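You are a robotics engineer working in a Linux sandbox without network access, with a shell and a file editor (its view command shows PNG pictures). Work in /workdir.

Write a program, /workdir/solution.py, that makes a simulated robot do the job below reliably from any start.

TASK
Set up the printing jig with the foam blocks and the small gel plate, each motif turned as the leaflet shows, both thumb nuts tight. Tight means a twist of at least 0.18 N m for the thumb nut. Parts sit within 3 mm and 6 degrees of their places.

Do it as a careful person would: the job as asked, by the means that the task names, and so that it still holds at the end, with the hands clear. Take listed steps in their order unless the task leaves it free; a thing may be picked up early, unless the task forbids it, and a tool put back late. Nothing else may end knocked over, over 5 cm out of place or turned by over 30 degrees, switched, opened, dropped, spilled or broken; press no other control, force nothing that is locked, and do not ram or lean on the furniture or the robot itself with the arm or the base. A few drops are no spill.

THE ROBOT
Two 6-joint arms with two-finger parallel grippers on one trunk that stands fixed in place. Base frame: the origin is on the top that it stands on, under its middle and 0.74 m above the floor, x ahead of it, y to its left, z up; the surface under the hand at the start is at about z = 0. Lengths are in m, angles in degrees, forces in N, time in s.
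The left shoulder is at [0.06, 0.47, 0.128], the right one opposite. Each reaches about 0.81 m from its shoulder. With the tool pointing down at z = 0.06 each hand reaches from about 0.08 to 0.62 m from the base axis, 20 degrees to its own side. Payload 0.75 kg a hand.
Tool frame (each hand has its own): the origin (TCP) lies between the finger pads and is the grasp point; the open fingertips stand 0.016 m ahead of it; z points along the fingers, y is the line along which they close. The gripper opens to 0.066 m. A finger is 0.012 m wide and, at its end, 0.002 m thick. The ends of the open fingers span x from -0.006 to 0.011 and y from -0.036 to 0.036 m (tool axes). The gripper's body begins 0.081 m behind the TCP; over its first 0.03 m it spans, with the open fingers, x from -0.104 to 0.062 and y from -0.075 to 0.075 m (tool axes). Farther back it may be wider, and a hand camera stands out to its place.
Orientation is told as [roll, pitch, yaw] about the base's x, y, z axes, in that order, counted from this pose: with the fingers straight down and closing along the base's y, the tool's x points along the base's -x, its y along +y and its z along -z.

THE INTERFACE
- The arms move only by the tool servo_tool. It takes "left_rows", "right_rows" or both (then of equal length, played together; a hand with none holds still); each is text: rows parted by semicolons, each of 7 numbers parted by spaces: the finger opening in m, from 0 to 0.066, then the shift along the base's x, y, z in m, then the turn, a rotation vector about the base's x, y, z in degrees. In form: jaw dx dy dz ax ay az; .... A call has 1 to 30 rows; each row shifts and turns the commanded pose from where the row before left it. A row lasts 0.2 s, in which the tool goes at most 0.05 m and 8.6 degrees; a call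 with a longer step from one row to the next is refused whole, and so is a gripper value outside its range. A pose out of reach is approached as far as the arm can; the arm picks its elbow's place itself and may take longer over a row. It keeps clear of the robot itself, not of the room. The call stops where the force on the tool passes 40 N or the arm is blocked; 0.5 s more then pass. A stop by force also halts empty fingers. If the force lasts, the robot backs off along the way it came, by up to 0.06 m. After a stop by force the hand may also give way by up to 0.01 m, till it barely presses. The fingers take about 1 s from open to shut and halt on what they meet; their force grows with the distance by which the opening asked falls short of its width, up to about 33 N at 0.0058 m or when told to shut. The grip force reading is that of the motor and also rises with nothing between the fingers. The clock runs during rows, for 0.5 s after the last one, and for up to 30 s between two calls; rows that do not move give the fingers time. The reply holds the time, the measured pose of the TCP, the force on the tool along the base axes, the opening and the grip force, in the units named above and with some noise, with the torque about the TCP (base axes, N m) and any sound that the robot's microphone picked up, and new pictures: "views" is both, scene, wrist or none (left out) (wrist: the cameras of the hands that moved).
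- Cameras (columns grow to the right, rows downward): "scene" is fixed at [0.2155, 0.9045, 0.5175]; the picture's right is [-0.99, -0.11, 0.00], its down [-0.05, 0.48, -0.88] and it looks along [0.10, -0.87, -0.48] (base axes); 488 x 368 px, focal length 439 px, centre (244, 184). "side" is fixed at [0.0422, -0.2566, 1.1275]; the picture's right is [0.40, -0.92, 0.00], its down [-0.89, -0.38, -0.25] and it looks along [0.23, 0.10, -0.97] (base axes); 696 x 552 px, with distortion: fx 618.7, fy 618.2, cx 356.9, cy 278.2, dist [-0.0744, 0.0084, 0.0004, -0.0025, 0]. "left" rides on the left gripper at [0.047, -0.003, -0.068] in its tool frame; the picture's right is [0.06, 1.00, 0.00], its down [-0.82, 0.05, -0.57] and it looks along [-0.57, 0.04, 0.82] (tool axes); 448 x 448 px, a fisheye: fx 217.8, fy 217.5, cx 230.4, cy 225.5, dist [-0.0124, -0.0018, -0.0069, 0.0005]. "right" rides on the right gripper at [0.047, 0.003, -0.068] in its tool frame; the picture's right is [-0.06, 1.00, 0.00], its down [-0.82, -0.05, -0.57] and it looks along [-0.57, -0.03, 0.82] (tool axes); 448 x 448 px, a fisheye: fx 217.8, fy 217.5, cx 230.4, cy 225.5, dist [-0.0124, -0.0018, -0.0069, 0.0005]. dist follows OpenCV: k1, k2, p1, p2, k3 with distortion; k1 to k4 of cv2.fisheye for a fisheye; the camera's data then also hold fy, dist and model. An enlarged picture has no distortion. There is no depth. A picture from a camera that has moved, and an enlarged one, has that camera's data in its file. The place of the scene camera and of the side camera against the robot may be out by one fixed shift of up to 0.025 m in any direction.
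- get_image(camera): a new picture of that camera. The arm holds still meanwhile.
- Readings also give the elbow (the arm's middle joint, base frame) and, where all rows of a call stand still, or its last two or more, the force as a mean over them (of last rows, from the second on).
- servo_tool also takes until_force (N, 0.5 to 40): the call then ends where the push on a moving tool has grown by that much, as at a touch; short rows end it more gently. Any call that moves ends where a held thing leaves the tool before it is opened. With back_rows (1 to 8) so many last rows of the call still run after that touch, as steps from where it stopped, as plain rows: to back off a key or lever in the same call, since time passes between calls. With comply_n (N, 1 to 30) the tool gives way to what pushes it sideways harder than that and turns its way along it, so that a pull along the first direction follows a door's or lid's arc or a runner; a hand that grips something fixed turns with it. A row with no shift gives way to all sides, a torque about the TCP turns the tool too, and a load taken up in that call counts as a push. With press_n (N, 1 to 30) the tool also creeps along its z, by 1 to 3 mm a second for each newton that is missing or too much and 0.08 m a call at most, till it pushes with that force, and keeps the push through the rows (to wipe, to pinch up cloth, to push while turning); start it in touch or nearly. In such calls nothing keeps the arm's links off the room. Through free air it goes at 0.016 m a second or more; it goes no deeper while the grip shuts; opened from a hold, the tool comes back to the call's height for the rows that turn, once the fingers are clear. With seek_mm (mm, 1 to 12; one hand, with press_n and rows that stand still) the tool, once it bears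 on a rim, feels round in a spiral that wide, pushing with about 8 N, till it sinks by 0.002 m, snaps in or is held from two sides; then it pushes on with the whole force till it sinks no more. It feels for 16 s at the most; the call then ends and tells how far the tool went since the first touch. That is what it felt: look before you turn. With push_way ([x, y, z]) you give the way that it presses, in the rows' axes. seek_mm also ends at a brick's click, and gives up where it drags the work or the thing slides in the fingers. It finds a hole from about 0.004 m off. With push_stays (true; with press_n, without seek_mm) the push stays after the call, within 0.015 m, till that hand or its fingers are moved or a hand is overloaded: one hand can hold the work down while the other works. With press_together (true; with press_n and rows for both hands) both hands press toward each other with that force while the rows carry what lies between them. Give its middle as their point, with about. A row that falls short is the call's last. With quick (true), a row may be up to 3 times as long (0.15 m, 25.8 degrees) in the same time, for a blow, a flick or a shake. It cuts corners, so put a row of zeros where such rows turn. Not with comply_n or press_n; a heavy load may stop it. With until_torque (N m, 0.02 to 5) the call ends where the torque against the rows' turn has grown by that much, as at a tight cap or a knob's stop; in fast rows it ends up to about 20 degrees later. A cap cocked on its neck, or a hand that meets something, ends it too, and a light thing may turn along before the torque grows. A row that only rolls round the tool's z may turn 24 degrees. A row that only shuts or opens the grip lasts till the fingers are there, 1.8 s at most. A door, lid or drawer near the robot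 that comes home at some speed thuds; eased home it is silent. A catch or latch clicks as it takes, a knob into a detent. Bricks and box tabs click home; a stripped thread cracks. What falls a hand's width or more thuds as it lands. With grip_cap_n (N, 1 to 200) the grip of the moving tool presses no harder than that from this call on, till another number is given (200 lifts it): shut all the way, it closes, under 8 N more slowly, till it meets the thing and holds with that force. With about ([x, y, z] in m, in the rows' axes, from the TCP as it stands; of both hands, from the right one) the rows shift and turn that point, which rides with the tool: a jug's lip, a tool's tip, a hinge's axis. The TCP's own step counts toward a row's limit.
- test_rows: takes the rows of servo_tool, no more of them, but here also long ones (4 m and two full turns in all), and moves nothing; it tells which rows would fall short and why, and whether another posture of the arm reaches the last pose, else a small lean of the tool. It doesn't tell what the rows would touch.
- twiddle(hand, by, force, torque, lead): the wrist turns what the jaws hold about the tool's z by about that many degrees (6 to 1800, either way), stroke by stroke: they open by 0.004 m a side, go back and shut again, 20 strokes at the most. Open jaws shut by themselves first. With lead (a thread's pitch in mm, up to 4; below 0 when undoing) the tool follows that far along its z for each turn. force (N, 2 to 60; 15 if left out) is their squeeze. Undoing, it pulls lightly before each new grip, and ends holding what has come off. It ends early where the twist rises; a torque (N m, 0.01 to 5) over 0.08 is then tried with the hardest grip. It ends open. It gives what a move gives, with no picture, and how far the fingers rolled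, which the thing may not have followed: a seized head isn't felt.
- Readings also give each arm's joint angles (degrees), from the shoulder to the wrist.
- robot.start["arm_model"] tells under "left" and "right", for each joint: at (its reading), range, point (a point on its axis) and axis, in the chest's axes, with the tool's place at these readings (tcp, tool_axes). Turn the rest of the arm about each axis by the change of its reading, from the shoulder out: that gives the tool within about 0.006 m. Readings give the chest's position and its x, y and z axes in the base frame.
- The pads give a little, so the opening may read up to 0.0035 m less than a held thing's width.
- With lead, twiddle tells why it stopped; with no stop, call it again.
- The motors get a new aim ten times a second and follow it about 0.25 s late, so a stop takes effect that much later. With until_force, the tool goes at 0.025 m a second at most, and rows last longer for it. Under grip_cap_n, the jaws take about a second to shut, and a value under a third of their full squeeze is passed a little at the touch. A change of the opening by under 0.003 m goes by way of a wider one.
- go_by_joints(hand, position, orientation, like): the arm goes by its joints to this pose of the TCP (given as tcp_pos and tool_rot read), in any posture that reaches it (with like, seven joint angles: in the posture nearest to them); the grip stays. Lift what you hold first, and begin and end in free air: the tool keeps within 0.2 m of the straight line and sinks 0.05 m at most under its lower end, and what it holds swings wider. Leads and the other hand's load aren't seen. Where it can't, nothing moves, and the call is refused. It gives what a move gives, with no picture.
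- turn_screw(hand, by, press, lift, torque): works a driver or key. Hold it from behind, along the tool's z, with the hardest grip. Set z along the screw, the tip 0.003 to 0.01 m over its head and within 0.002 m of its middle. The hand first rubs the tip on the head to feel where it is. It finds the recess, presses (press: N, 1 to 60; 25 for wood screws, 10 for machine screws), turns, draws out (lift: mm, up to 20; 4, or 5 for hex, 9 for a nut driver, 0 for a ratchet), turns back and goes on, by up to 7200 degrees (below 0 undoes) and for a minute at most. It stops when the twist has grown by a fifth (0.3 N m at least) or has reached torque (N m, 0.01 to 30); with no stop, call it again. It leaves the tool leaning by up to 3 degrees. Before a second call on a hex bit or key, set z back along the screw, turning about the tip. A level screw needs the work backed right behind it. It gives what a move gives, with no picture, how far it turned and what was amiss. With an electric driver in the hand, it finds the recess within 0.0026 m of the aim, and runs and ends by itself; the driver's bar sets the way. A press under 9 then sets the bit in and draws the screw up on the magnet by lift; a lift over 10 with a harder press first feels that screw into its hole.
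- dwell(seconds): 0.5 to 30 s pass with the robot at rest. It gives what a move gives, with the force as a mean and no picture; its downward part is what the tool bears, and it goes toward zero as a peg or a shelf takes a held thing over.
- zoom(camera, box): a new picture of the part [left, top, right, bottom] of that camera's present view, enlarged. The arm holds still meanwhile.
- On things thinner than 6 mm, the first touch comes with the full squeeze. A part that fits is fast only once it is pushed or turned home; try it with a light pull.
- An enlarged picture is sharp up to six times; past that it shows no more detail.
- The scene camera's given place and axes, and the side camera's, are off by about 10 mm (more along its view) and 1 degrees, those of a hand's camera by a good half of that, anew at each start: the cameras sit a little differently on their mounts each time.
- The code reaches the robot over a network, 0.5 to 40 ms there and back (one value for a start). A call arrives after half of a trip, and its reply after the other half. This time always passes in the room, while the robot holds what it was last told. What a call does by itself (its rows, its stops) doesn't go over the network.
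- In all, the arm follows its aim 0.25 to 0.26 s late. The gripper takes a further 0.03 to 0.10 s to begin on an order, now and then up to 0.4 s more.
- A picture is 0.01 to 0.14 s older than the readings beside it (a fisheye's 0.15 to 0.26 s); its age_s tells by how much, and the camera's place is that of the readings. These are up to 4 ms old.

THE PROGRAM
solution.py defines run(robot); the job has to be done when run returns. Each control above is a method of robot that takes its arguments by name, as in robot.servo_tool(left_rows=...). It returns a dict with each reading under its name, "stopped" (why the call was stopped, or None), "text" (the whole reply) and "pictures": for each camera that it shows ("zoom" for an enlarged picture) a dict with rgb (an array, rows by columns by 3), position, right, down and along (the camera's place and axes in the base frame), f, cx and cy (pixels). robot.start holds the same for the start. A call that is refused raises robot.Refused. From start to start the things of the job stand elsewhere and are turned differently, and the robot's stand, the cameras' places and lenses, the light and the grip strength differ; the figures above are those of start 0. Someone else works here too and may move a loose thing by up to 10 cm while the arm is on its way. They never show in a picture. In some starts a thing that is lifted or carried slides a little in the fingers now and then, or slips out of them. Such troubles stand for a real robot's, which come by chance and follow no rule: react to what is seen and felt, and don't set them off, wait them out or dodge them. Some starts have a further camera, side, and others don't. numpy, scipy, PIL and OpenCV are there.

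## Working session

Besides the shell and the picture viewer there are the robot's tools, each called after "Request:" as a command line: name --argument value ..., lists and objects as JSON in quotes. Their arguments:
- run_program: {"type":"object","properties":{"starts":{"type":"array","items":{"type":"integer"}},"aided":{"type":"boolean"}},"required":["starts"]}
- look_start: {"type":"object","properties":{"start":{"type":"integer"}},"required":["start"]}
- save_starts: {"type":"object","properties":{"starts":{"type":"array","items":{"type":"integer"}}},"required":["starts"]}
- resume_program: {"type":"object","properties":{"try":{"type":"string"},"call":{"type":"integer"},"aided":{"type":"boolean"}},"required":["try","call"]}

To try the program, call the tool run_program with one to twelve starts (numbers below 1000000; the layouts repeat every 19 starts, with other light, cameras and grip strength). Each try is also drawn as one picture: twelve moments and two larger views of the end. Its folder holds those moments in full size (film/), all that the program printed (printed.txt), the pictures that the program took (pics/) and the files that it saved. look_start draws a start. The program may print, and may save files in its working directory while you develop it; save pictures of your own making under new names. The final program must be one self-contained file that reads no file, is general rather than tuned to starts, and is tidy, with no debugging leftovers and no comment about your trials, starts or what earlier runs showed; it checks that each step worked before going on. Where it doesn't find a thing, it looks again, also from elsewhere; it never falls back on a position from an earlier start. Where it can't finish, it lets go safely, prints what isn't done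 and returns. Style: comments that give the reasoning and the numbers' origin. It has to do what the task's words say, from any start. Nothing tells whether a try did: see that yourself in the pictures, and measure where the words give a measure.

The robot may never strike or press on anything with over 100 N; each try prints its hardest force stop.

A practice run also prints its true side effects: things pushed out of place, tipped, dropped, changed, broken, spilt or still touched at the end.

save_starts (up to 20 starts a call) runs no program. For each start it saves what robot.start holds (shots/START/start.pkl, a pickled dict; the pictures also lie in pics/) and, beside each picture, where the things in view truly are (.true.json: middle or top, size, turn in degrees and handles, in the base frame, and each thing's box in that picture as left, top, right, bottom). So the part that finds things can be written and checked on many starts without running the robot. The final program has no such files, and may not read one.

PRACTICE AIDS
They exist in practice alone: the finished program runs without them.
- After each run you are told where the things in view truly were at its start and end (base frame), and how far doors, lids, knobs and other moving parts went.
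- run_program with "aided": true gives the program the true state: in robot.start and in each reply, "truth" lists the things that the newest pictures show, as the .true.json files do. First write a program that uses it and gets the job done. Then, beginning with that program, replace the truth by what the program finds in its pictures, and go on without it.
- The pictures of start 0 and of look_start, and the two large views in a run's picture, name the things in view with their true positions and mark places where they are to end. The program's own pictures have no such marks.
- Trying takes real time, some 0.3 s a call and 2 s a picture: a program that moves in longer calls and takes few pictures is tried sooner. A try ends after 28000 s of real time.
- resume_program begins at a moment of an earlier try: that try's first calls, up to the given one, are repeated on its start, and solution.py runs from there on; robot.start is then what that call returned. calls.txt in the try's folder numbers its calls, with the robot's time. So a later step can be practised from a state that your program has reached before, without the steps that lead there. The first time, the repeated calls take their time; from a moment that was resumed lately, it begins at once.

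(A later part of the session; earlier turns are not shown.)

```bash
cd /workdir; ls; wc -l src/*; cat src/65_plan.py
```

```text
build.py
dev
log.sh
pics
res.sh
runs
shots
solution.py
src
src_old_025
src_old_028
src_old_029
src_old_031
src_old_033
src_old_034
src_old_041
src_old_042
start0
   104 src/10_geom.py
    13 src/15_setback.py
   184 src/20_shapes.py
   228 src/30_vision.py
   228 src/40_arm.py
   136 src/50_parts.py
    34 src/55_calib.py
   118 src/60_scene.py
   253 src/65_plan.py
   299 src/70_moves.py
   399 src/75_fitting.py
    19 src/90_main.py
  2015 total


# ---------------------------------------------------------------- choosing grasps

class Handling:
    """How a part is gripped: across its width at a point of its top (mm), with the fingers' ends one of depths below
    it, the hand turned by one of turns (at 0 the fingers close along the part's y) and pitched by one of pitches.
    With roll, the top is the face that a turn by so many degrees about the part's y leads to."""

    def __init__(self, width, depths, turns, point=(0, 0, 0), force=18, pitches=range(-30, 31, 10), pitch_cost=0.12,
                 roll=0, cost=0):
        self.width, self.depths, self.turns, self.point = width * MM, depths, turns, np.array(point) * MM
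        self.force, self.pitches, self.pitch_cost, self.roll, self.cost = force, pitches, pitch_cost, roll, cost


# A seated block stands 10 mm out of its pocket. Beside a neighbour it is held by its top 5 mm and let drop that far.
HANDLING = {name: [Handling(40, (13, 8.5, 5), (0, 90, 180, 270))] for name in BLOCKS}
# Bar and gel plate are held off their middle, where they may droop, only if something lies too close beside them.
HANDLING['bar'] = [Handling(16, (13, 5.5), (90, 270), (0, y, 0), cost=abs(y) / 2) for y in (0, -40, 40)]
HANDLING['gel'] = [Handling(56, (16, 10.5), (90, 270), (0, y, 8.5), 18 + abs(y) / 2, cost=1.5 * abs(y))
                   for y in (0, -30, 30)]
# The frame is held by its handle; where that is out of reach, it is fetched by the strip between its windows.
HANDLING['frame'] = [Handling(14, (14,), (0, 180), (0, 70, 18), 33, range(-40, 41, 5)),
                     Handling(24.4, (5.5,), (90, 270), (15.8, 17, 0), 33, range(-20, 21, 10), cost=40)]
# A pitched hand swings the wrist round as it turns a nut, and so allows only short strokes.
HANDLING['nut'] = HANDLING['other nut'] = [Handling(25, (8,), range(0, 360, 30), (0, 0, 0), 33, range(-40, 41, 5), 3)]
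TUMBLED_NUT = Handling(25, (4,), (), (0, 0, -5))  # it is held by the middle of its knob
TUMBLED_BAR = [Handling(20, (6,), (90, 270), (8 * side, y, -10), roll=90 * side, cost=abs(y) / 2)
               for side in (-1, 1) for y in (0, -40, 40)]

HOVER = 32 * MM  # how far over a grasp the hand stops to look
# How far a part is raked out of a corner, and how far under its top the fingers aim; on it, that presses with 3 N.
RAKE_LENGTH, RAKE_DEPTH = 50 * MM, 9 * MM
REGRIP = 25  # the cost of putting a part down on the way; one unit is about a millimetre of lost room


class Grasp:
    """The tool's pose G in a part's frame. The hand may pitch about the line along which the fingers close."""

    def __init__(self, scene, arm, part, handling, turn, pitch, depth):
        self.scene, self.arm, self.part, self.turn, self.pitch = scene, arm, part, turn, pitch
        self.width, self.force = handling.width, handling.force
        R = ry(handling.roll * DEG) @ rz(turn * DEG) @ DOWN @ ry(pitch * DEG)
        self.G = pose(R, handling.point - R @ (TIP - depth * MM * UP))
        self.cost = handling.cost + handling.pitch_cost * abs(pitch) + 0.5 * (handling.depths[0] - depth)
        self.label = (arm.hand, turn, pitch, depth)  #DBG

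    def carried(self):
        """The part's pose while it is held."""
        return self.arm.tool @ inv(self.G)

    def room(self, T, opening):
        return self.scene.arm_room(self.arm, T @ self.G, opening, self.part)

    def strain(self, T):
        """The cost of working at this pose of the part, which grows near the joints' limits; inf if out of reach."""
        tool = T @ self.G
        if not (self.arm.reaches(tool) and self.arm.reaches(raised(tool, HOVER + 5 * MM))):
            return np.inf
        _, _, elbow, _, wrist, roll = joints_at(self.arm.hand, raised(tool, HOVER)) / DEG
        folded = 1.5 * max(0, elbow - 144)  # at about 153 degrees the arm would meet itself
        return 0.012 * max(0, 58 - elbow) ** 2 + folded + 0.3 * max(0, abs(roll) - 155) + 0.3 * max(0, wrist - 116)

    def blame(self):
        """The cost of being like grasps that have failed on this part."""
        return sum(5 * (1 + (self.turn == failed.turn) * (1 + 2 * (self.pitch == failed.pitch)))
                   for failed in self.part.failed if failed.arm is self.arm)

    def taking(self, T):
        """The cost of gripping the part at T, and the opening to come with."""
        cost = self.cost + self.strain(T) + self.blame()
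        for gap in (7, 4.5, 2.5) if cost < np.inf else ():
            opening = min(self.width + 2 * gap * MM, OPEN)
            rooms = [self.room(raised(T, h), opening) / MM for h in (0, 10 * MM, HOVER)]
            if min(rooms) > 1.5:  # what is still close while the hand hovers is tall, and hard to get round
                return cost + (7 - gap) + max(0, 4 - min(rooms)) + 2 * max(0, 12 - rooms[-1]), opening
        return np.inf, None

    def drop(self, T, most=7.5 * MM):
        """How far over T the part must be let go for the hand to have room; inf if that is more than most."""
        return next((h for h in np.arange(0, most + 1e-6, 0.75 * MM)
                     if self.room(raised(T, h), self.width + 4 * MM) > 0.2 * MM), np.inf)

    def leaving(self, T, way=()):
        """The cost of leaving the part at T, to which it comes by these poses."""
        cost = max(self.strain(step) for step in (T, *way))
        return cost + self.drop(T) / MM if cost < np.inf else cost

    def stroke(self, T):
        """The turns, 4 degrees apart, of the longest clockwise stroke that this grasp allows on a nut at T."""
        if abs(self.pitch) > 25:
            return []
        turns = np.arange(0, -720, -6)
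        poses = [T @ pose(rz(a * DEG)) for a in turns[:60]]
        joints = np.array([joints_at(self.arm.hand, P @ self.G) for P in poses])
        free = [jump < 20 * DEG and self.arm.reaches(raised(P @ self.G, 20 * MM))
                and self.room(P, self.width + 12 * MM) > 2 * MM
                and self.room(raised(P, HOVER), OPEN) > 8 * MM  # up there the hand turns back
                for P, jump in zip(poses, np.abs(joints - np.roll(joints, 1, 0)).max(1))]
        best = run = []
        for turn, ok in zip(turns, free * 2):  # the wrist's stops always leave a gap
            run = run + [turn] if ok else []
            best = max(best, run, key=len)
        return [pose(rz(a * DEG)) for a in range(best[0], best[-1] - 1, -4)] if best else []


def all_grasps(scene, arms, part, handlings=None, turns=None):
    return [Grasp(scene, arm, part, handling, turn, pitch, depth) for handling in handlings or HANDLING[part.name]
            for arm, turn, pitch, depth in product(arms, turns or handling.turns, handling.pitches, handling.depths)]


def free_spots(scene, part, near):
    """Level poses with room all round, where both arms reach; those closest to near come first."""
    points = part.shape.points()
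    if part.name == 'frame':  # it seldom has room beside the jig, but lies well across the studs and blocks
        for turn in (90, 270, 180, 135, 225, 45, 315):
            T = scene.jig.T @ flat(0, 0, STUD_TOP + PLATE, turn * DEG)
            if scene.room_beside(apply(T, points), part, scene.jig) > 12 * MM:
                yield T
    lowest = points[points[:, 2] < part.shape.low[2] + MM]
    places = ground_grid((0.14, 0.5, -0.3, 0.3), 0, 0.02)[..., :2].reshape(-1, 2)
    for x, y in sorted(places, key=lambda xy: np.linalg.norm(xy - near)):
        for yaw in np.arange(0, part.period or 1, 45 * DEG):
            ground = scene.ground(apply(flat(x, y, 0, yaw), lowest * 1.2 + np.sign(lowest) * 8 * MM))
            T = flat(x, y, ground[0] - part.shape.low[2], yaw)
            level = ground.min() == ground.max()  # not across the board's edge
            if level and scene.room_beside(apply(T, lowest), part) > (24 if part.name in NUTS else 18) * MM:  # nuts roll
                yield T


def spins(part, T):
    """The poses in which the part looks as it does at T."""
    return [T @ pose(rz(turn)) for turn in np.arange(0, 2 * np.pi - 0.01, part.period or 30 * DEG)]


def plan_righting(scene, arms, part):
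    """For a nut that has tumbled: the grasp, and the pose to leave it in, as upright as the hand can pitch it.

    The hand's body lets it pitch by about 40 degrees each way, so a nut on its top takes two rounds."""
    level = np.arctan2(part.T[2, 1], part.T[2, 0]) / DEG  # the turn at which the fingers close level
    leans = {turn: abs(part.T[2, :3] @ rz(turn * DEG)[:, 1]) for turn in level + np.arange(0, 360, 15)}
    grasps = [(abs(pitch) + 100 * lean, Grasp(scene, arm, part, TUMBLED_NUT, turn, pitch, 4))
              for arm in arms for turn, lean in leans.items() if lean < 0.55 for pitch in range(-180, 180, 5)]
    cost, grasp = min(((cost + 0.5 * g.taking(part.T)[0], g) for cost, g in grasps if (part.T @ g.G)[2, 2] < -0.7),
                      key=lambda e: e[0])
    if cost == np.inf:
        raise Cramped(f'no grasp gets at the {part.name}')
    spots = list(islice(free_spots(scene, part, SHOULDER[grasp.arm.hand][:2] / 2 + (0.27, 0)), 12))
    for tilt in sorted(range(-180, 180, 5), key=abs):
        lying = shift(z=part.shape.low[2]) @ resting(part.shape, ry(tilt * DEG) @ rz(-grasp.turn * DEG))
        poses = [T @ lying for spot in spots for T in spins(part, spot)] if (lying @ grasp.G)[2, 2] < -0.7 else []
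        for T in sorted(poses, key=grasp.strain):
            if grasp.strain(T) < 10 and grasp.drop(T, 0) == 0:
                say('plan righting', grasp.label, tilt_of(part.T) / DEG, tilt, T[:3, 3] / MM)  #DBG
                return grasp, T, False
    raise Setback(f'no grasp stands the {part.name} up')


def plan_rolling(scene, arms, part):
    """For the bar on its side: the grasp, and the pose to leave it in, from which it tips upright.

    It tips from 37 degrees on. The hand then lies so flat that it has room only if the bar is on top of the blocks."""
    taking = {g: g.taking(part.T)[0] for g in all_grasps(scene, arms, part, TUMBLED_BAR) if (part.T @ g.G)[2, 2] < 0}
    grasps = sorted((g for g in taking if taking[g] < np.inf), key=taking.get)
    for grasp in grasps[:8]:
        lying = min((resting(part.shape, ry(tilt * DEG)) for tilt in (-27, 27)), key=lambda T: (T @ grasp.G)[2, 2])
        poses = [scene.jig.T @ flat(x * MM, y * MM, BLOCK_TOP, turn * DEG) @ lying
                 for x in (-38, -50) for y in (-11, -40, 18) for turn in range(0, 360, 30)]
        for T in sorted(poses, key=grasp.strain):
            if grasp.strain(T) < 20 and grasp.drop(T, 0) == 0 and scene.room(apply(T, part.hull), part) > MM:
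                say('plan righting', grasp.label, tilt_of(part.T) / DEG, T[:3, 3] / MM)  #DBG
                return grasp, T, False
    # Else it is taken, still on its side, to where the other arm can try.
    lying = shift(z=part.shape.low[2]) @ resting(part.shape, ry(np.copysign(90, -part.T[2, 0]) * DEG))
    for T in (T @ lying for spot in islice(free_spots(scene, part, (0.25, 0)), 40) for T in spins(part, spot)):
        for grasp in grasps[:4]:
            if grasp.leaving(T) < 10 and any(g.strain(T) < 10 for g in taking if g.arm is not grasp.arm and not g.cost):
                say('plan righting', grasp.label, 'relay', T[:3, 3] / MM)  #DBG
                return grasp, T, False
    raise Cramped('no grasp rolls the bar upright')


def plan_raking(scene, arms, part):
    """For a part that no grasp gets at: an arm, and the poses from and to which its shut fingers rake it into the open.

    Where there is room they go down behind it and push; else they press on its top and drag it."""
    body, costs = apply(part.T, part.hull), {}
    top = np.r_[foot(body)[:2], body[:, 2].max()]
    for heading in np.arange(0, 360, 15) * DEG:
        path = [body + s * rz(heading)[:, 0] for s in np.linspace(0, RAKE_LENGTH, 7)]
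        rooms = [scene.room(P + 4 * MM * UP, part) for P in path]
        if min(rooms) > min(rooms[0], 0) - 2 * MM and rooms[-1] > 0:  # best is much room, toward the table's middle
            costs[heading] = 0.15 * np.linalg.norm(foot(path[-1]) - (0.3, 0, 0)) - scene.room_beside(path[-1], part)
    ways = [rz(heading)[:, 0] for heading in sorted(costs, key=costs.get)[:6]]
    starts = [(top - way * (((top - body) @ way).max() + 11 * MM), way, RAKE_DEPTH) for way in ways]
    starts += [(top + (x * MM, y * MM, 0), way, 0)
               for way in ways for x, y in ((0, 0), (5, 0), (-5, 0), (0, 5), (0, -5))]
    leans = [np.eye(3)] + [rz(a * DEG) @ ry(lean * DEG) @ rz(-a * DEG)
                           for lean in (15, 30, 45) for a in range(0, 360, 45)]
    for (start, way, depth), lean, turn, arm in product(starts, leans, (90, 270, 0, 180), arms):
        R = lean @ rz(np.arctan2(way[1], way[0]) + turn * DEG) @ DOWN
        poses = [pose(R, start + s * way - R @ TIP) for s in np.linspace(0, RAKE_LENGTH, 4)]
        if all(arm.reaches(T) and scene.arm_room(arm, T, 0, part) > 0
               for P in poses for T in (raised(P, -depth), raised(P, HOVER))):
            say('plan raking', part.name, arm.hand, way, turn, lean[:, 2], start / MM, depth)  #DBG
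            return arm, poses[0], poses[-1]
    raise Setback(f'no finger gets at the {part.name}')


def endings(scene, arms, grasps, goal, way):
    """Each way to leave a part at its goal, to which it comes by these steps: its cost, grasp and pose."""
    part = grasps[0].part
    if part.name not in NUTS:
        return [(g.leaving(T, [goal @ step @ inv(goal) @ T for step in way]), g, T)
                for g in grasps for T in spins(part, goal)]
    # A nut is round, so grasps that differ by a turn allow the same stroke. The first must start the thread.
    strokes = {(g.arm, g.pitch): 4 * len(g.stroke(raised(goal, 6 * MM)))
               for g in all_grasps(scene, arms, part, turns=(0,))}
    return [((360 - strokes[g.arm, g.pitch]) / 8 if strokes[g.arm, g.pitch] > 70 else np.inf, g, goal) for g in grasps]


def plan(scene, arms, part, goal, way):
    """The grasp, the pose to bring the part to, and whether that is the goal or a spot to grip it anew at."""
    if part.name in NUTS and tilt_of(part.T) > 22 * DEG:
        return plan_righting(scene, arms, part)
    if part.name == 'bar' and tilt_of(part.T) > 45 * DEG:
        return plan_rolling(scene, arms, part)
    taking = {g: g.taking(part.T)[0] for g in all_grasps(scene, arms, part)}
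    if min(taking.values()) == np.inf:
        raise Cramped(f'no grasp gets at the {part.name}')
    ends = sorted(endings(scene, arms, list(taking), goal, way), key=lambda e: -e[0])
    options = [(taking[g] + cost, g, T, True) for cost, g, T in ends]
    firsts = sorted((g for g in taking if taking[g] < np.inf), key=taking.get)[:12]
    seconds = {g: cost for cost, g, _ in ends if cost < np.inf}
    if seconds and min(o[0] for o in options) > REGRIP + taking[firsts[0]] + ends[-1][0]:
        options += islice(relays(scene, {g: taking[g] for g in firsts}, seconds, goal), 30)
    cost, grasp, T, final = min(options, key=lambda o: o[0])
    if cost == np.inf:
        raise Setback(f'no grasp brings the {part.name} to its place')
    say('plan', part.name, grasp.label, cost, final or T[:3, 3] / MM)  #DBG
    return grasp, T, final


def relays(scene, firsts, seconds, goal):
    """Ways to put a part down with one grasp and take it up with another; the grasps come with their costs."""
    part = next(iter(firsts)).part
    for spot in free_spots(scene, part, goal[:2, 3]):
        first, T = min(((g, T) for g in firsts for T in spins(part, spot)),
                       key=lambda e: firsts[e[0]] + e[0].strain(e[1]))
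        second = min(seconds, key=lambda g: seconds[g] + g.cost + g.strain(T))
        cost = REGRIP + firsts[first] + first.leaving(T) + second.taking(T)[0] + seconds[second]
        if cost < np.inf:
            yield cost, first, T, False
```

```bash
cd /workdir; cat src/70_moves.py
```

```text
# ---------------------------------------------------------------- looking, carrying, gripping

PARK = {'left': pose(DOWN, (0.28, 0.47, 0.2)), 'right': pose(DOWN, (0.28, -0.47, 0.2))}
MIDDLE = (0.3, -0.04)  # of the area that both arms reach; the search for the jig begins there
# Points that each arm surveys; the first four of each cover the work area, and the later ones serve a second search.
SURVEY = {'left': ((0.42, 0.06), (0.44, 0.35), (0.22, 0.36), (0.18, 0.08), (0.33, 0.2), (0.35, 0.52), (0.35, -0.08)),
          'right': ((0.43, -0.17), (0.44, -0.45), (0.24, -0.46), (0.18, -0.2), (0.35, -0.32), (0.12, -0.05))}


class Worker:
    """The two arms at the table. One works at a time, while the other waits out of the way."""

    def __init__(self, robot):
        self.robot, self.scene = robot, Scene()
        self.arms = [Arm(robot, hand) for hand in ('left', 'right')]
        self.busy = list(self.arms)
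        self.chosen = None  # the latest Grasp that was planned
        self.held = self.source = None  # the Grasp in which the working hand holds a part, and where that lay

    def use(self, arm):
        for other in self.busy:
            if other is not arm:
                self.travel(other, PARK[other.hand], OPEN)
        self.busy = [arm] if arm else []

    def room_at(self, arm, T, jaw=None):
        """The room that the arm and its load have at a tool pose."""
        if not self.held:
            return self.scene.arm_room(arm, T, OPEN if jaw is None else max(jaw, arm.width))
        part = self.held.part
        load = apply(T @ inv(self.held.G), part.hull)
        # A part may have been moved unseen, so loads keep over the height of the parts anyway.
        return min(self.scene.arm_room(arm, T, arm.width, part), self.scene.room(load, part), load[:, 2].min() - JIG_Z)

    def routes(self, arm, start, goal):
        """Stops for ways up, across and down, the lowest first: what slips out should not fall far."""
        heights = min(start[2, 3], goal[2, 3]) + np.array([0, 15, 30, 45, 60, 80, 110, 150]) * MM
        # Far out, close in or beside the pole there may be no room to turn the hand; it then turns on a detour.
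        bearings = [*np.arange(-72, 73, 18) * DEG, *(joints_at(arm.hand, T)[0] for T in (start, goal))]
        places = [SHOULDER[arm.hand] + rz(a) @ (reach, 0, 0) for reach in (0.33, 0.42, 0.51) for a in bearings]
        places.sort(key=lambda p: sum(np.linalg.norm((p - T[:3, 3])[:2]) for T in (start, goal)))
        for place in [None] + places[:15]:
            for height in heights if place is None else heights[[0, 1, 3, 5, 7]]:
                A, B = (raised(T, max(0, height - T[2, 3])) for T in (start, goal))
                turning = [] if place is None else [pose(T[:3, :3], (*place[:2], T[2, 3])) for T in (A, B)]
                yield [A, *turning, B]

    def travel(self, arm, goal, jaw=None):
        start, best, pace = arm.tool, (-np.inf, None), (30 if self.held else 42) * MM
        # No way has more room than tall things leave at its ends.
        ample = min(11 * MM, *(self.room_at(arm, raised(T, 0.07), jaw) for T in (start, goal))) - MM
        least = min(4 * MM, self.room_at(arm, start, jaw), max(0, self.room_at(arm, goal, jaw))) - MM
        for stops in self.routes(arm, start, goal):
            ways = [arm.way(A, B, pace) for A, B in zip([start] + stops, stops + [goal])]
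            if None not in ways:
                room = min(self.room_at(arm, T, jaw) for T in stops[:1] + sum(ways[1:-1], []))
                best = max(best, (room, stops), key=lambda b: b[0])
                if room > max(ample, least):
                    break
        if best[0] < least:
            raise Setback(f'the {arm.hand} arm has no clear way to {np.round(goal[:3, 3], 3)}')
        arm.go(*best[1], goal, jaw=jaw, pace=pace)

    def look_at(self, arm, point, distance, roll=0, lean=0, tilt=0):
        for T in arm.vantages(np.array(point), distance, roll, lean, tilt):
            if self.room_at(arm, T) > 15 * MM:
                self.use(arm)
                self.travel(arm, T, OPEN)
                return arm.look()
        raise Setback(f'the {arm.hand} camera cannot get over {np.round(point, 2)}')

    def calibrate(self):
        """Measure each camera's place, its white and its arm's joint errors; this also finds the jig.

        Returns the pictures of the jig and those of the table."""
        jig, sightings, shots = self.scene.jig, [], ([], [])
        for arm in self.arms:
            picture = self.robot.start['pictures'][arm.hand]
            arm.white = board_colour(arm.view(picture))
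            for x, y in SURVEY[arm.hand][:4]:
                if arm.find_mount(picture) > 0.7:
                    break
                with suppress(Setback):  # something dark was behind the fingers
                    self.look_at(arm, (x, y, 0), 0.2)
                    picture = arm.picture
        mounts = {arm: arm.mount for arm in self.arms}
        for arm in self.arms:
            good, places = 0, cycle((MIDDLE, MIDDLE) + SURVEY[arm.hand])
            for roll, lean, tilt, distance in CALIBRATION_VIEWS * 2:
                aim = (*next(places), JIG_Z) if jig.T is None else jig.T[:3, 3]
                try:
                    view = self.look_at(arm, aim, distance, roll, lean, tilt)
                except Setback:
                    continue
                shots[roll == 0].append((arm, arm.q, view))
                found = jig.search(view, WORK_AREA, [], doubt=spread(4, 4, 12, 8))
                if found:
                    sightings.append((arm, arm.q, inv(view.eye) @ found[0].T))
                    jig.T, misfits = solve_errors(self.arms, mounts, sightings, found[0].T)
                    good = sum(s[0] is arm and misfit < 3 for s, misfit in zip(sightings, misfits))
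                if good == len(CALIBRATION_VIEWS):
                    break
            if good < 4:
                raise Setback('the jig is not to be found')
            say('calibrated', arm.hand, len(misfits), misfits.max(), arm.offsets / DEG, jig.T[:3, 3] / MM, yaw_of(jig.T) / DEG)  #DBG
            for x, y in SURVEY[arm.hand][:4]:
                with suppress(Setback):  # what is missed here is searched for later
                    view = self.look_at(arm, (x, y, 0.02), 0.21)
                    shots[1].append((arm, arm.q, view))
        for arm, q, view in shots[0] + shots[1]:
            view.eye = tool_at(arm.hand, q + arm.offsets) @ arm.mount
        return [[view for _, _, view in group] for group in shots]

    def sightings(self, view, part, grounds=(BOARD_Z,)):
        """Each sighting of a part in a picture: its worth, its pose and that picture.

        A near sighting is worth more. One is worth less if it floats in the air, overlaps something, is partly
        hidden, or lies where a closer look has found nothing."""
        scene, found = self.scene, []
        for f in part.search(view, WORK_AREA, scene.others(part), grounds, count=6 if part.colour == 'dark' else 2):
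            body = apply(f.T, part.hull)
            floating, overlap = abs(scene.room(foot(body)[None], part)), max(0, -scene.room(body, part) - MM)
            distance, hidden = np.linalg.norm(f.T[:3, 3] - view.eye[:3, 3]), max(0, 1 - f.seen / part.whole)
            refuted = sum(np.linalg.norm(f.T[:3, 3] - place) < 15 * MM for place in part.absent)
            found.append((f.share - distance - 12 * floating - 20 * overlap - 0.6 * hidden - 0.1 * refuted, f.T, view))
        return found

    def believe(self, part, sightings):
        """Take the best of the sightings for the part's pose. Returns its picture."""
        worth, T, view = max(sightings, key=lambda s: s[0])  #DBG
        say('spot', part.name, len(sightings), T[:3, 3] / MM, round(yaw_of(T) / DEG), round(tilt_of(T) / DEG), float(worth))  #DBG
        _, T, view = max(sightings, key=lambda s: s[0])
        self.scene.put(part, T)
        return view

    def survey(self):
        of_jig, of_table = self.calibrate()
        self.scene.set_board(find_board(of_jig + of_table))
        say('board', self.scene.board / MM)  #DBG
        # Coloured parts come first, so that their dark motifs and shadows aren't taken for the dark parts.
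        for name in ('frame', *BLOCKS, 'gel', 'bar', *NUTS):
            part = self.scene.parts[name]
            found = [sighting for view in of_table for sighting in self.sightings(view, part)]
            if found:
                self.believe(part, found)

    def seek(self, part, near):
        """Search for a part: from three sides about where it was last, then over the whole table, twice.

        Returns the picture that shows it."""
        nearest = min(self.arms,
                      key=lambda arm: np.linalg.norm(SHOULDER[arm.hand][:2] - near) - 0.15 * (arm in self.busy))
        places = sorted(((arm, xy) for arm in self.arms for xy in SURVEY[arm.hand]),
                        key=lambda p: (p[0] is not nearest, np.linalg.norm(p[1] - near)))
        looks = [(nearest, near, roll) for roll in (0, 90, -90)] + [(*p, roll) for roll in (0, 110) for p in places]
        # The jig's dark side and the leaflet's drawings can pass for a nut. Such a sighting is seldom worth over 0.3,
        # and a true one from close by 0.4 or more; so the search goes on past a doubtful one.
        enough, found = 0.36 if part.name in NUTS else -np.inf, []
        for arm, xy, roll in looks:
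            with suppress(Setback):
                view = self.look_at(arm, (*xy, 0.02), max(0.14, 1.4 * part.size), roll)
                found += self.sightings(view, part, self.scene.grounds(part, np.array(xy)))
                say('  sought', part.name, np.array([s[0] for s in found if s[2] is view]))  #DBG
            if any(worth > enough for worth, _, _ in found):
                break
        if not found:
            raise Lost(f'the {part.name} is not to be found')
        return self.believe(part, found)

    def rake(self, part):
        """Rake a part into the open, and find it there."""
        arm, start, end = plan_raking(self.scene, self.arms, part)
        self.use(arm)
        self.travel(arm, raised(start, HOVER), 0)
        arm.go(raised(start, -RAKE_DEPTH), raised(end, -RAKE_DEPTH), pace=4 * MM, free=False)
        say('raked', (arm.tool - end)[:3, 3] / MM)  #DBG
        self.lift(arm, HOVER)
        part.absent.append(part.T[:3, 3])
        self.seek(part, apply(end, TIP)[:2])

    def pick(self, part, goal, way):
        """Grip a part so that it can be brought to its goal, or nearer. Returns the rest of the plan."""
        scene = self.scene
        for _ in range(6):
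            if part.T is None:
                self.seek(part, goal[:2, 3])
            try:
                grasp, target, final = plan(scene, self.arms, part, goal, way)
            except Setback:  # it, or something beside it, may not lie as was thought
                scene.review(self.seek(part, part.T[:2, 3]), part)
                grasp, target, final = plan(scene, self.arms, part, goal, way)
            arm, before, self.chosen = grasp.arm, part.T, grasp
            self.use(arm)
            self.travel(arm, raised(part.T @ grasp.G, HOVER), OPEN)
            view = arm.look()
            if not scene.locate(view, part):
                part.absent.append(before[:3, 3])
                self.seek(part, before[:2, 3])
                continue
            part.T = part.turned_like(part.T, before)
            if part.name in NUTS and tilt_of(part.T) < 12 * DEG:  # it stands level; the picture tells that less well
                part.T = flat(*part.T[:3, 3], yaw_of(part.T))
            scene.review(view, part)
            opening, moved = grasp.taking(part.T)[1], untwist(inv(before) @ part.T)
            say('seen', part.name, moved[:3] / DEG, moved[3:] / MM, 'tilt', tilt_of(part.T) / DEG, 'z', part.T[2, 3] / MM, opening)  #DBG
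            if opening and np.linalg.norm(moved[3:]) < 15 * MM and np.linalg.norm(moved[:3]) < 20 * DEG:
                self.close_on(grasp, opening)
                # The fingers square and centre the part; only along their faces it stays as it lay.
                grasp.G = grasp.G @ twist(untwist(inv(part.T @ grasp.G) @ arm.tool) * (0, 1, 0, 1, 0, 1))
                self.held, self.source = grasp, part.T
                return target, final
        raise Setback(f'the {part.name} does not stay where it is seen')

    def close_on(self, grasp, opening):
        """Come down from over a part and shut the fingers on it."""
        arm, T = grasp.arm, grasp.part.T @ grasp.G
        arm.go(arm.over(T, 18 * MM), jaw=opening, pace=10 * MM, rest=2)
        arm.go(T, pace=6 * MM, free=False)
        if arm.tool[2, 3] - T[2, 3] < 6 * MM:  # else a finger has landed on something
            arm.settle(T, 1.7 * MM, TIP)
        if abs(arm.tool[2, 3] - T[2, 3]) < 3.5 * MM:
            arm.grip(0, grip_cap_n=grasp.force)
        say('grip', untwist(inv(T) @ arm.tool)[3:] / MM, 'width', arm.width / MM)  #DBG
        if not -4.5 * MM < arm.width - grasp.width < 2 * MM:
            self.let_go(arm, opening)
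            raise Setback(f'the fingers did not close on the {grasp.part.name}')

    def let_go(self, arm, opening):
        """Open the fingers where the hand stands, and draw it up."""
        if self.held:
            self.held.part.T, self.held = self.held.carried(), None
        if abs(arm.tool[2, 1]) < 0.7:
            arm.grip(min(opening, OPEN))
        else:  # one finger lies under the part, and would throw it back if it rose
            arm.grip(arm.width + 6 * MM)
            arm.go(arm.tool @ shift(z=-18 * MM), pace=4 * MM, free=False)
        self.lift(arm, HOVER)

    def lift(self, arm, height, jaw=None):
        """Go straight up, as far toward that height as the arm reaches."""
        ends = (raised(arm.tool, h) for h in np.linspace(height, 0, 9))
        arm.go(next((T for T in ends if arm.way(arm.tool, T)), arm.tool), jaw=jaw, pace=12 * MM)

    def check_hold(self, view):
        """See how the part sits in the fingers. It can tilt only about the line along which they close."""
        grasp, part = self.held, self.held.part
        if grasp.arm.width < grasp.width - 6 * MM:
            raise Setback(f'the {part.name} slipped out of the fingers')
        doubt = spread(1, 2, 2.5, 2.5)
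        doubt[:2] += (1 if part.name in NUTS else 5) * DEG * np.abs(grasp.G[:2, 1])
        found = part.refine(view, grasp.carried(), doubt, (), 8)
        slid = untwist(inv(grasp.carried()) @ found.T)  #DBG
        say('hold', part.name, found.seen, found.share, slid[:3] / DEG, slid[3:] / MM, 'tip in part', apply(inv(found.T) @ grasp.arm.tool, TIP) / MM, 'w', grasp.arm.width / MM)  #DBG
        log('hold', part.name, grasp.carried(), (found.T, found.seen, found.share))  #DBG
        part.T, grasp.G = found.T, inv(found.T) @ grasp.arm.tool

    def set_down(self, spot):
        grasp, arm = self.held, self.held.arm
        self.travel(arm, raised(spot, 20 * MM) @ grasp.G)
        self.check_hold(arm.look())
        arm.go(raised(spot, min(grasp.drop(spot), 8 * MM) - 1.5 * MM) @ grasp.G, pace=6 * MM, free=False)
        self.let_go(arm, grasp.width + 12 * MM)
        grasp.part.T = spot

    def free_hand(self):
        """After a setback: put down what the hand still holds, or find what it has lost."""
        grasp = self.held
        if grasp is None:
            return
        arm, part = grasp.arm, grasp.part
        arm.grip(0)
        if arm.width < grasp.width - 6 * MM:
            near, part.T, self.held = arm.tool[:2, 3], None, None
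            self.seek(part, near)
            return
        spots = (T for spot in free_spots(self.scene, part, arm.tool[:2, 3]) for T in spins(part, spot))
        for spot in islice((T for T in spots if grasp.leaving(T) < 10), 0, 60, 20):
            with suppress(Setback):
                return self.set_down(spot)
            if not self.held or arm.width < grasp.width - 6 * MM:
                return self.free_hand()
        self.set_down(self.source)

    def finish(self):
        """Leave the hands empty and out of the way."""
        with suppress(Setback):
            self.free_hand()
        if self.held:  # there is no better place for it: lower it onto whatever is below
            arm, part = self.held.arm, self.held.part
            with suppress(Setback):
                while self.scene.room(apply(self.held.carried(), part.hull), part) > 3 * MM:
                    before = arm.tool[2, 3]
                    arm.go(raised(arm.tool, -5 * MM), free=False)
                    if before - arm.tool[2, 3] < MM:
                        break
            self.let_go(arm, OPEN)
        self.use(None)
```

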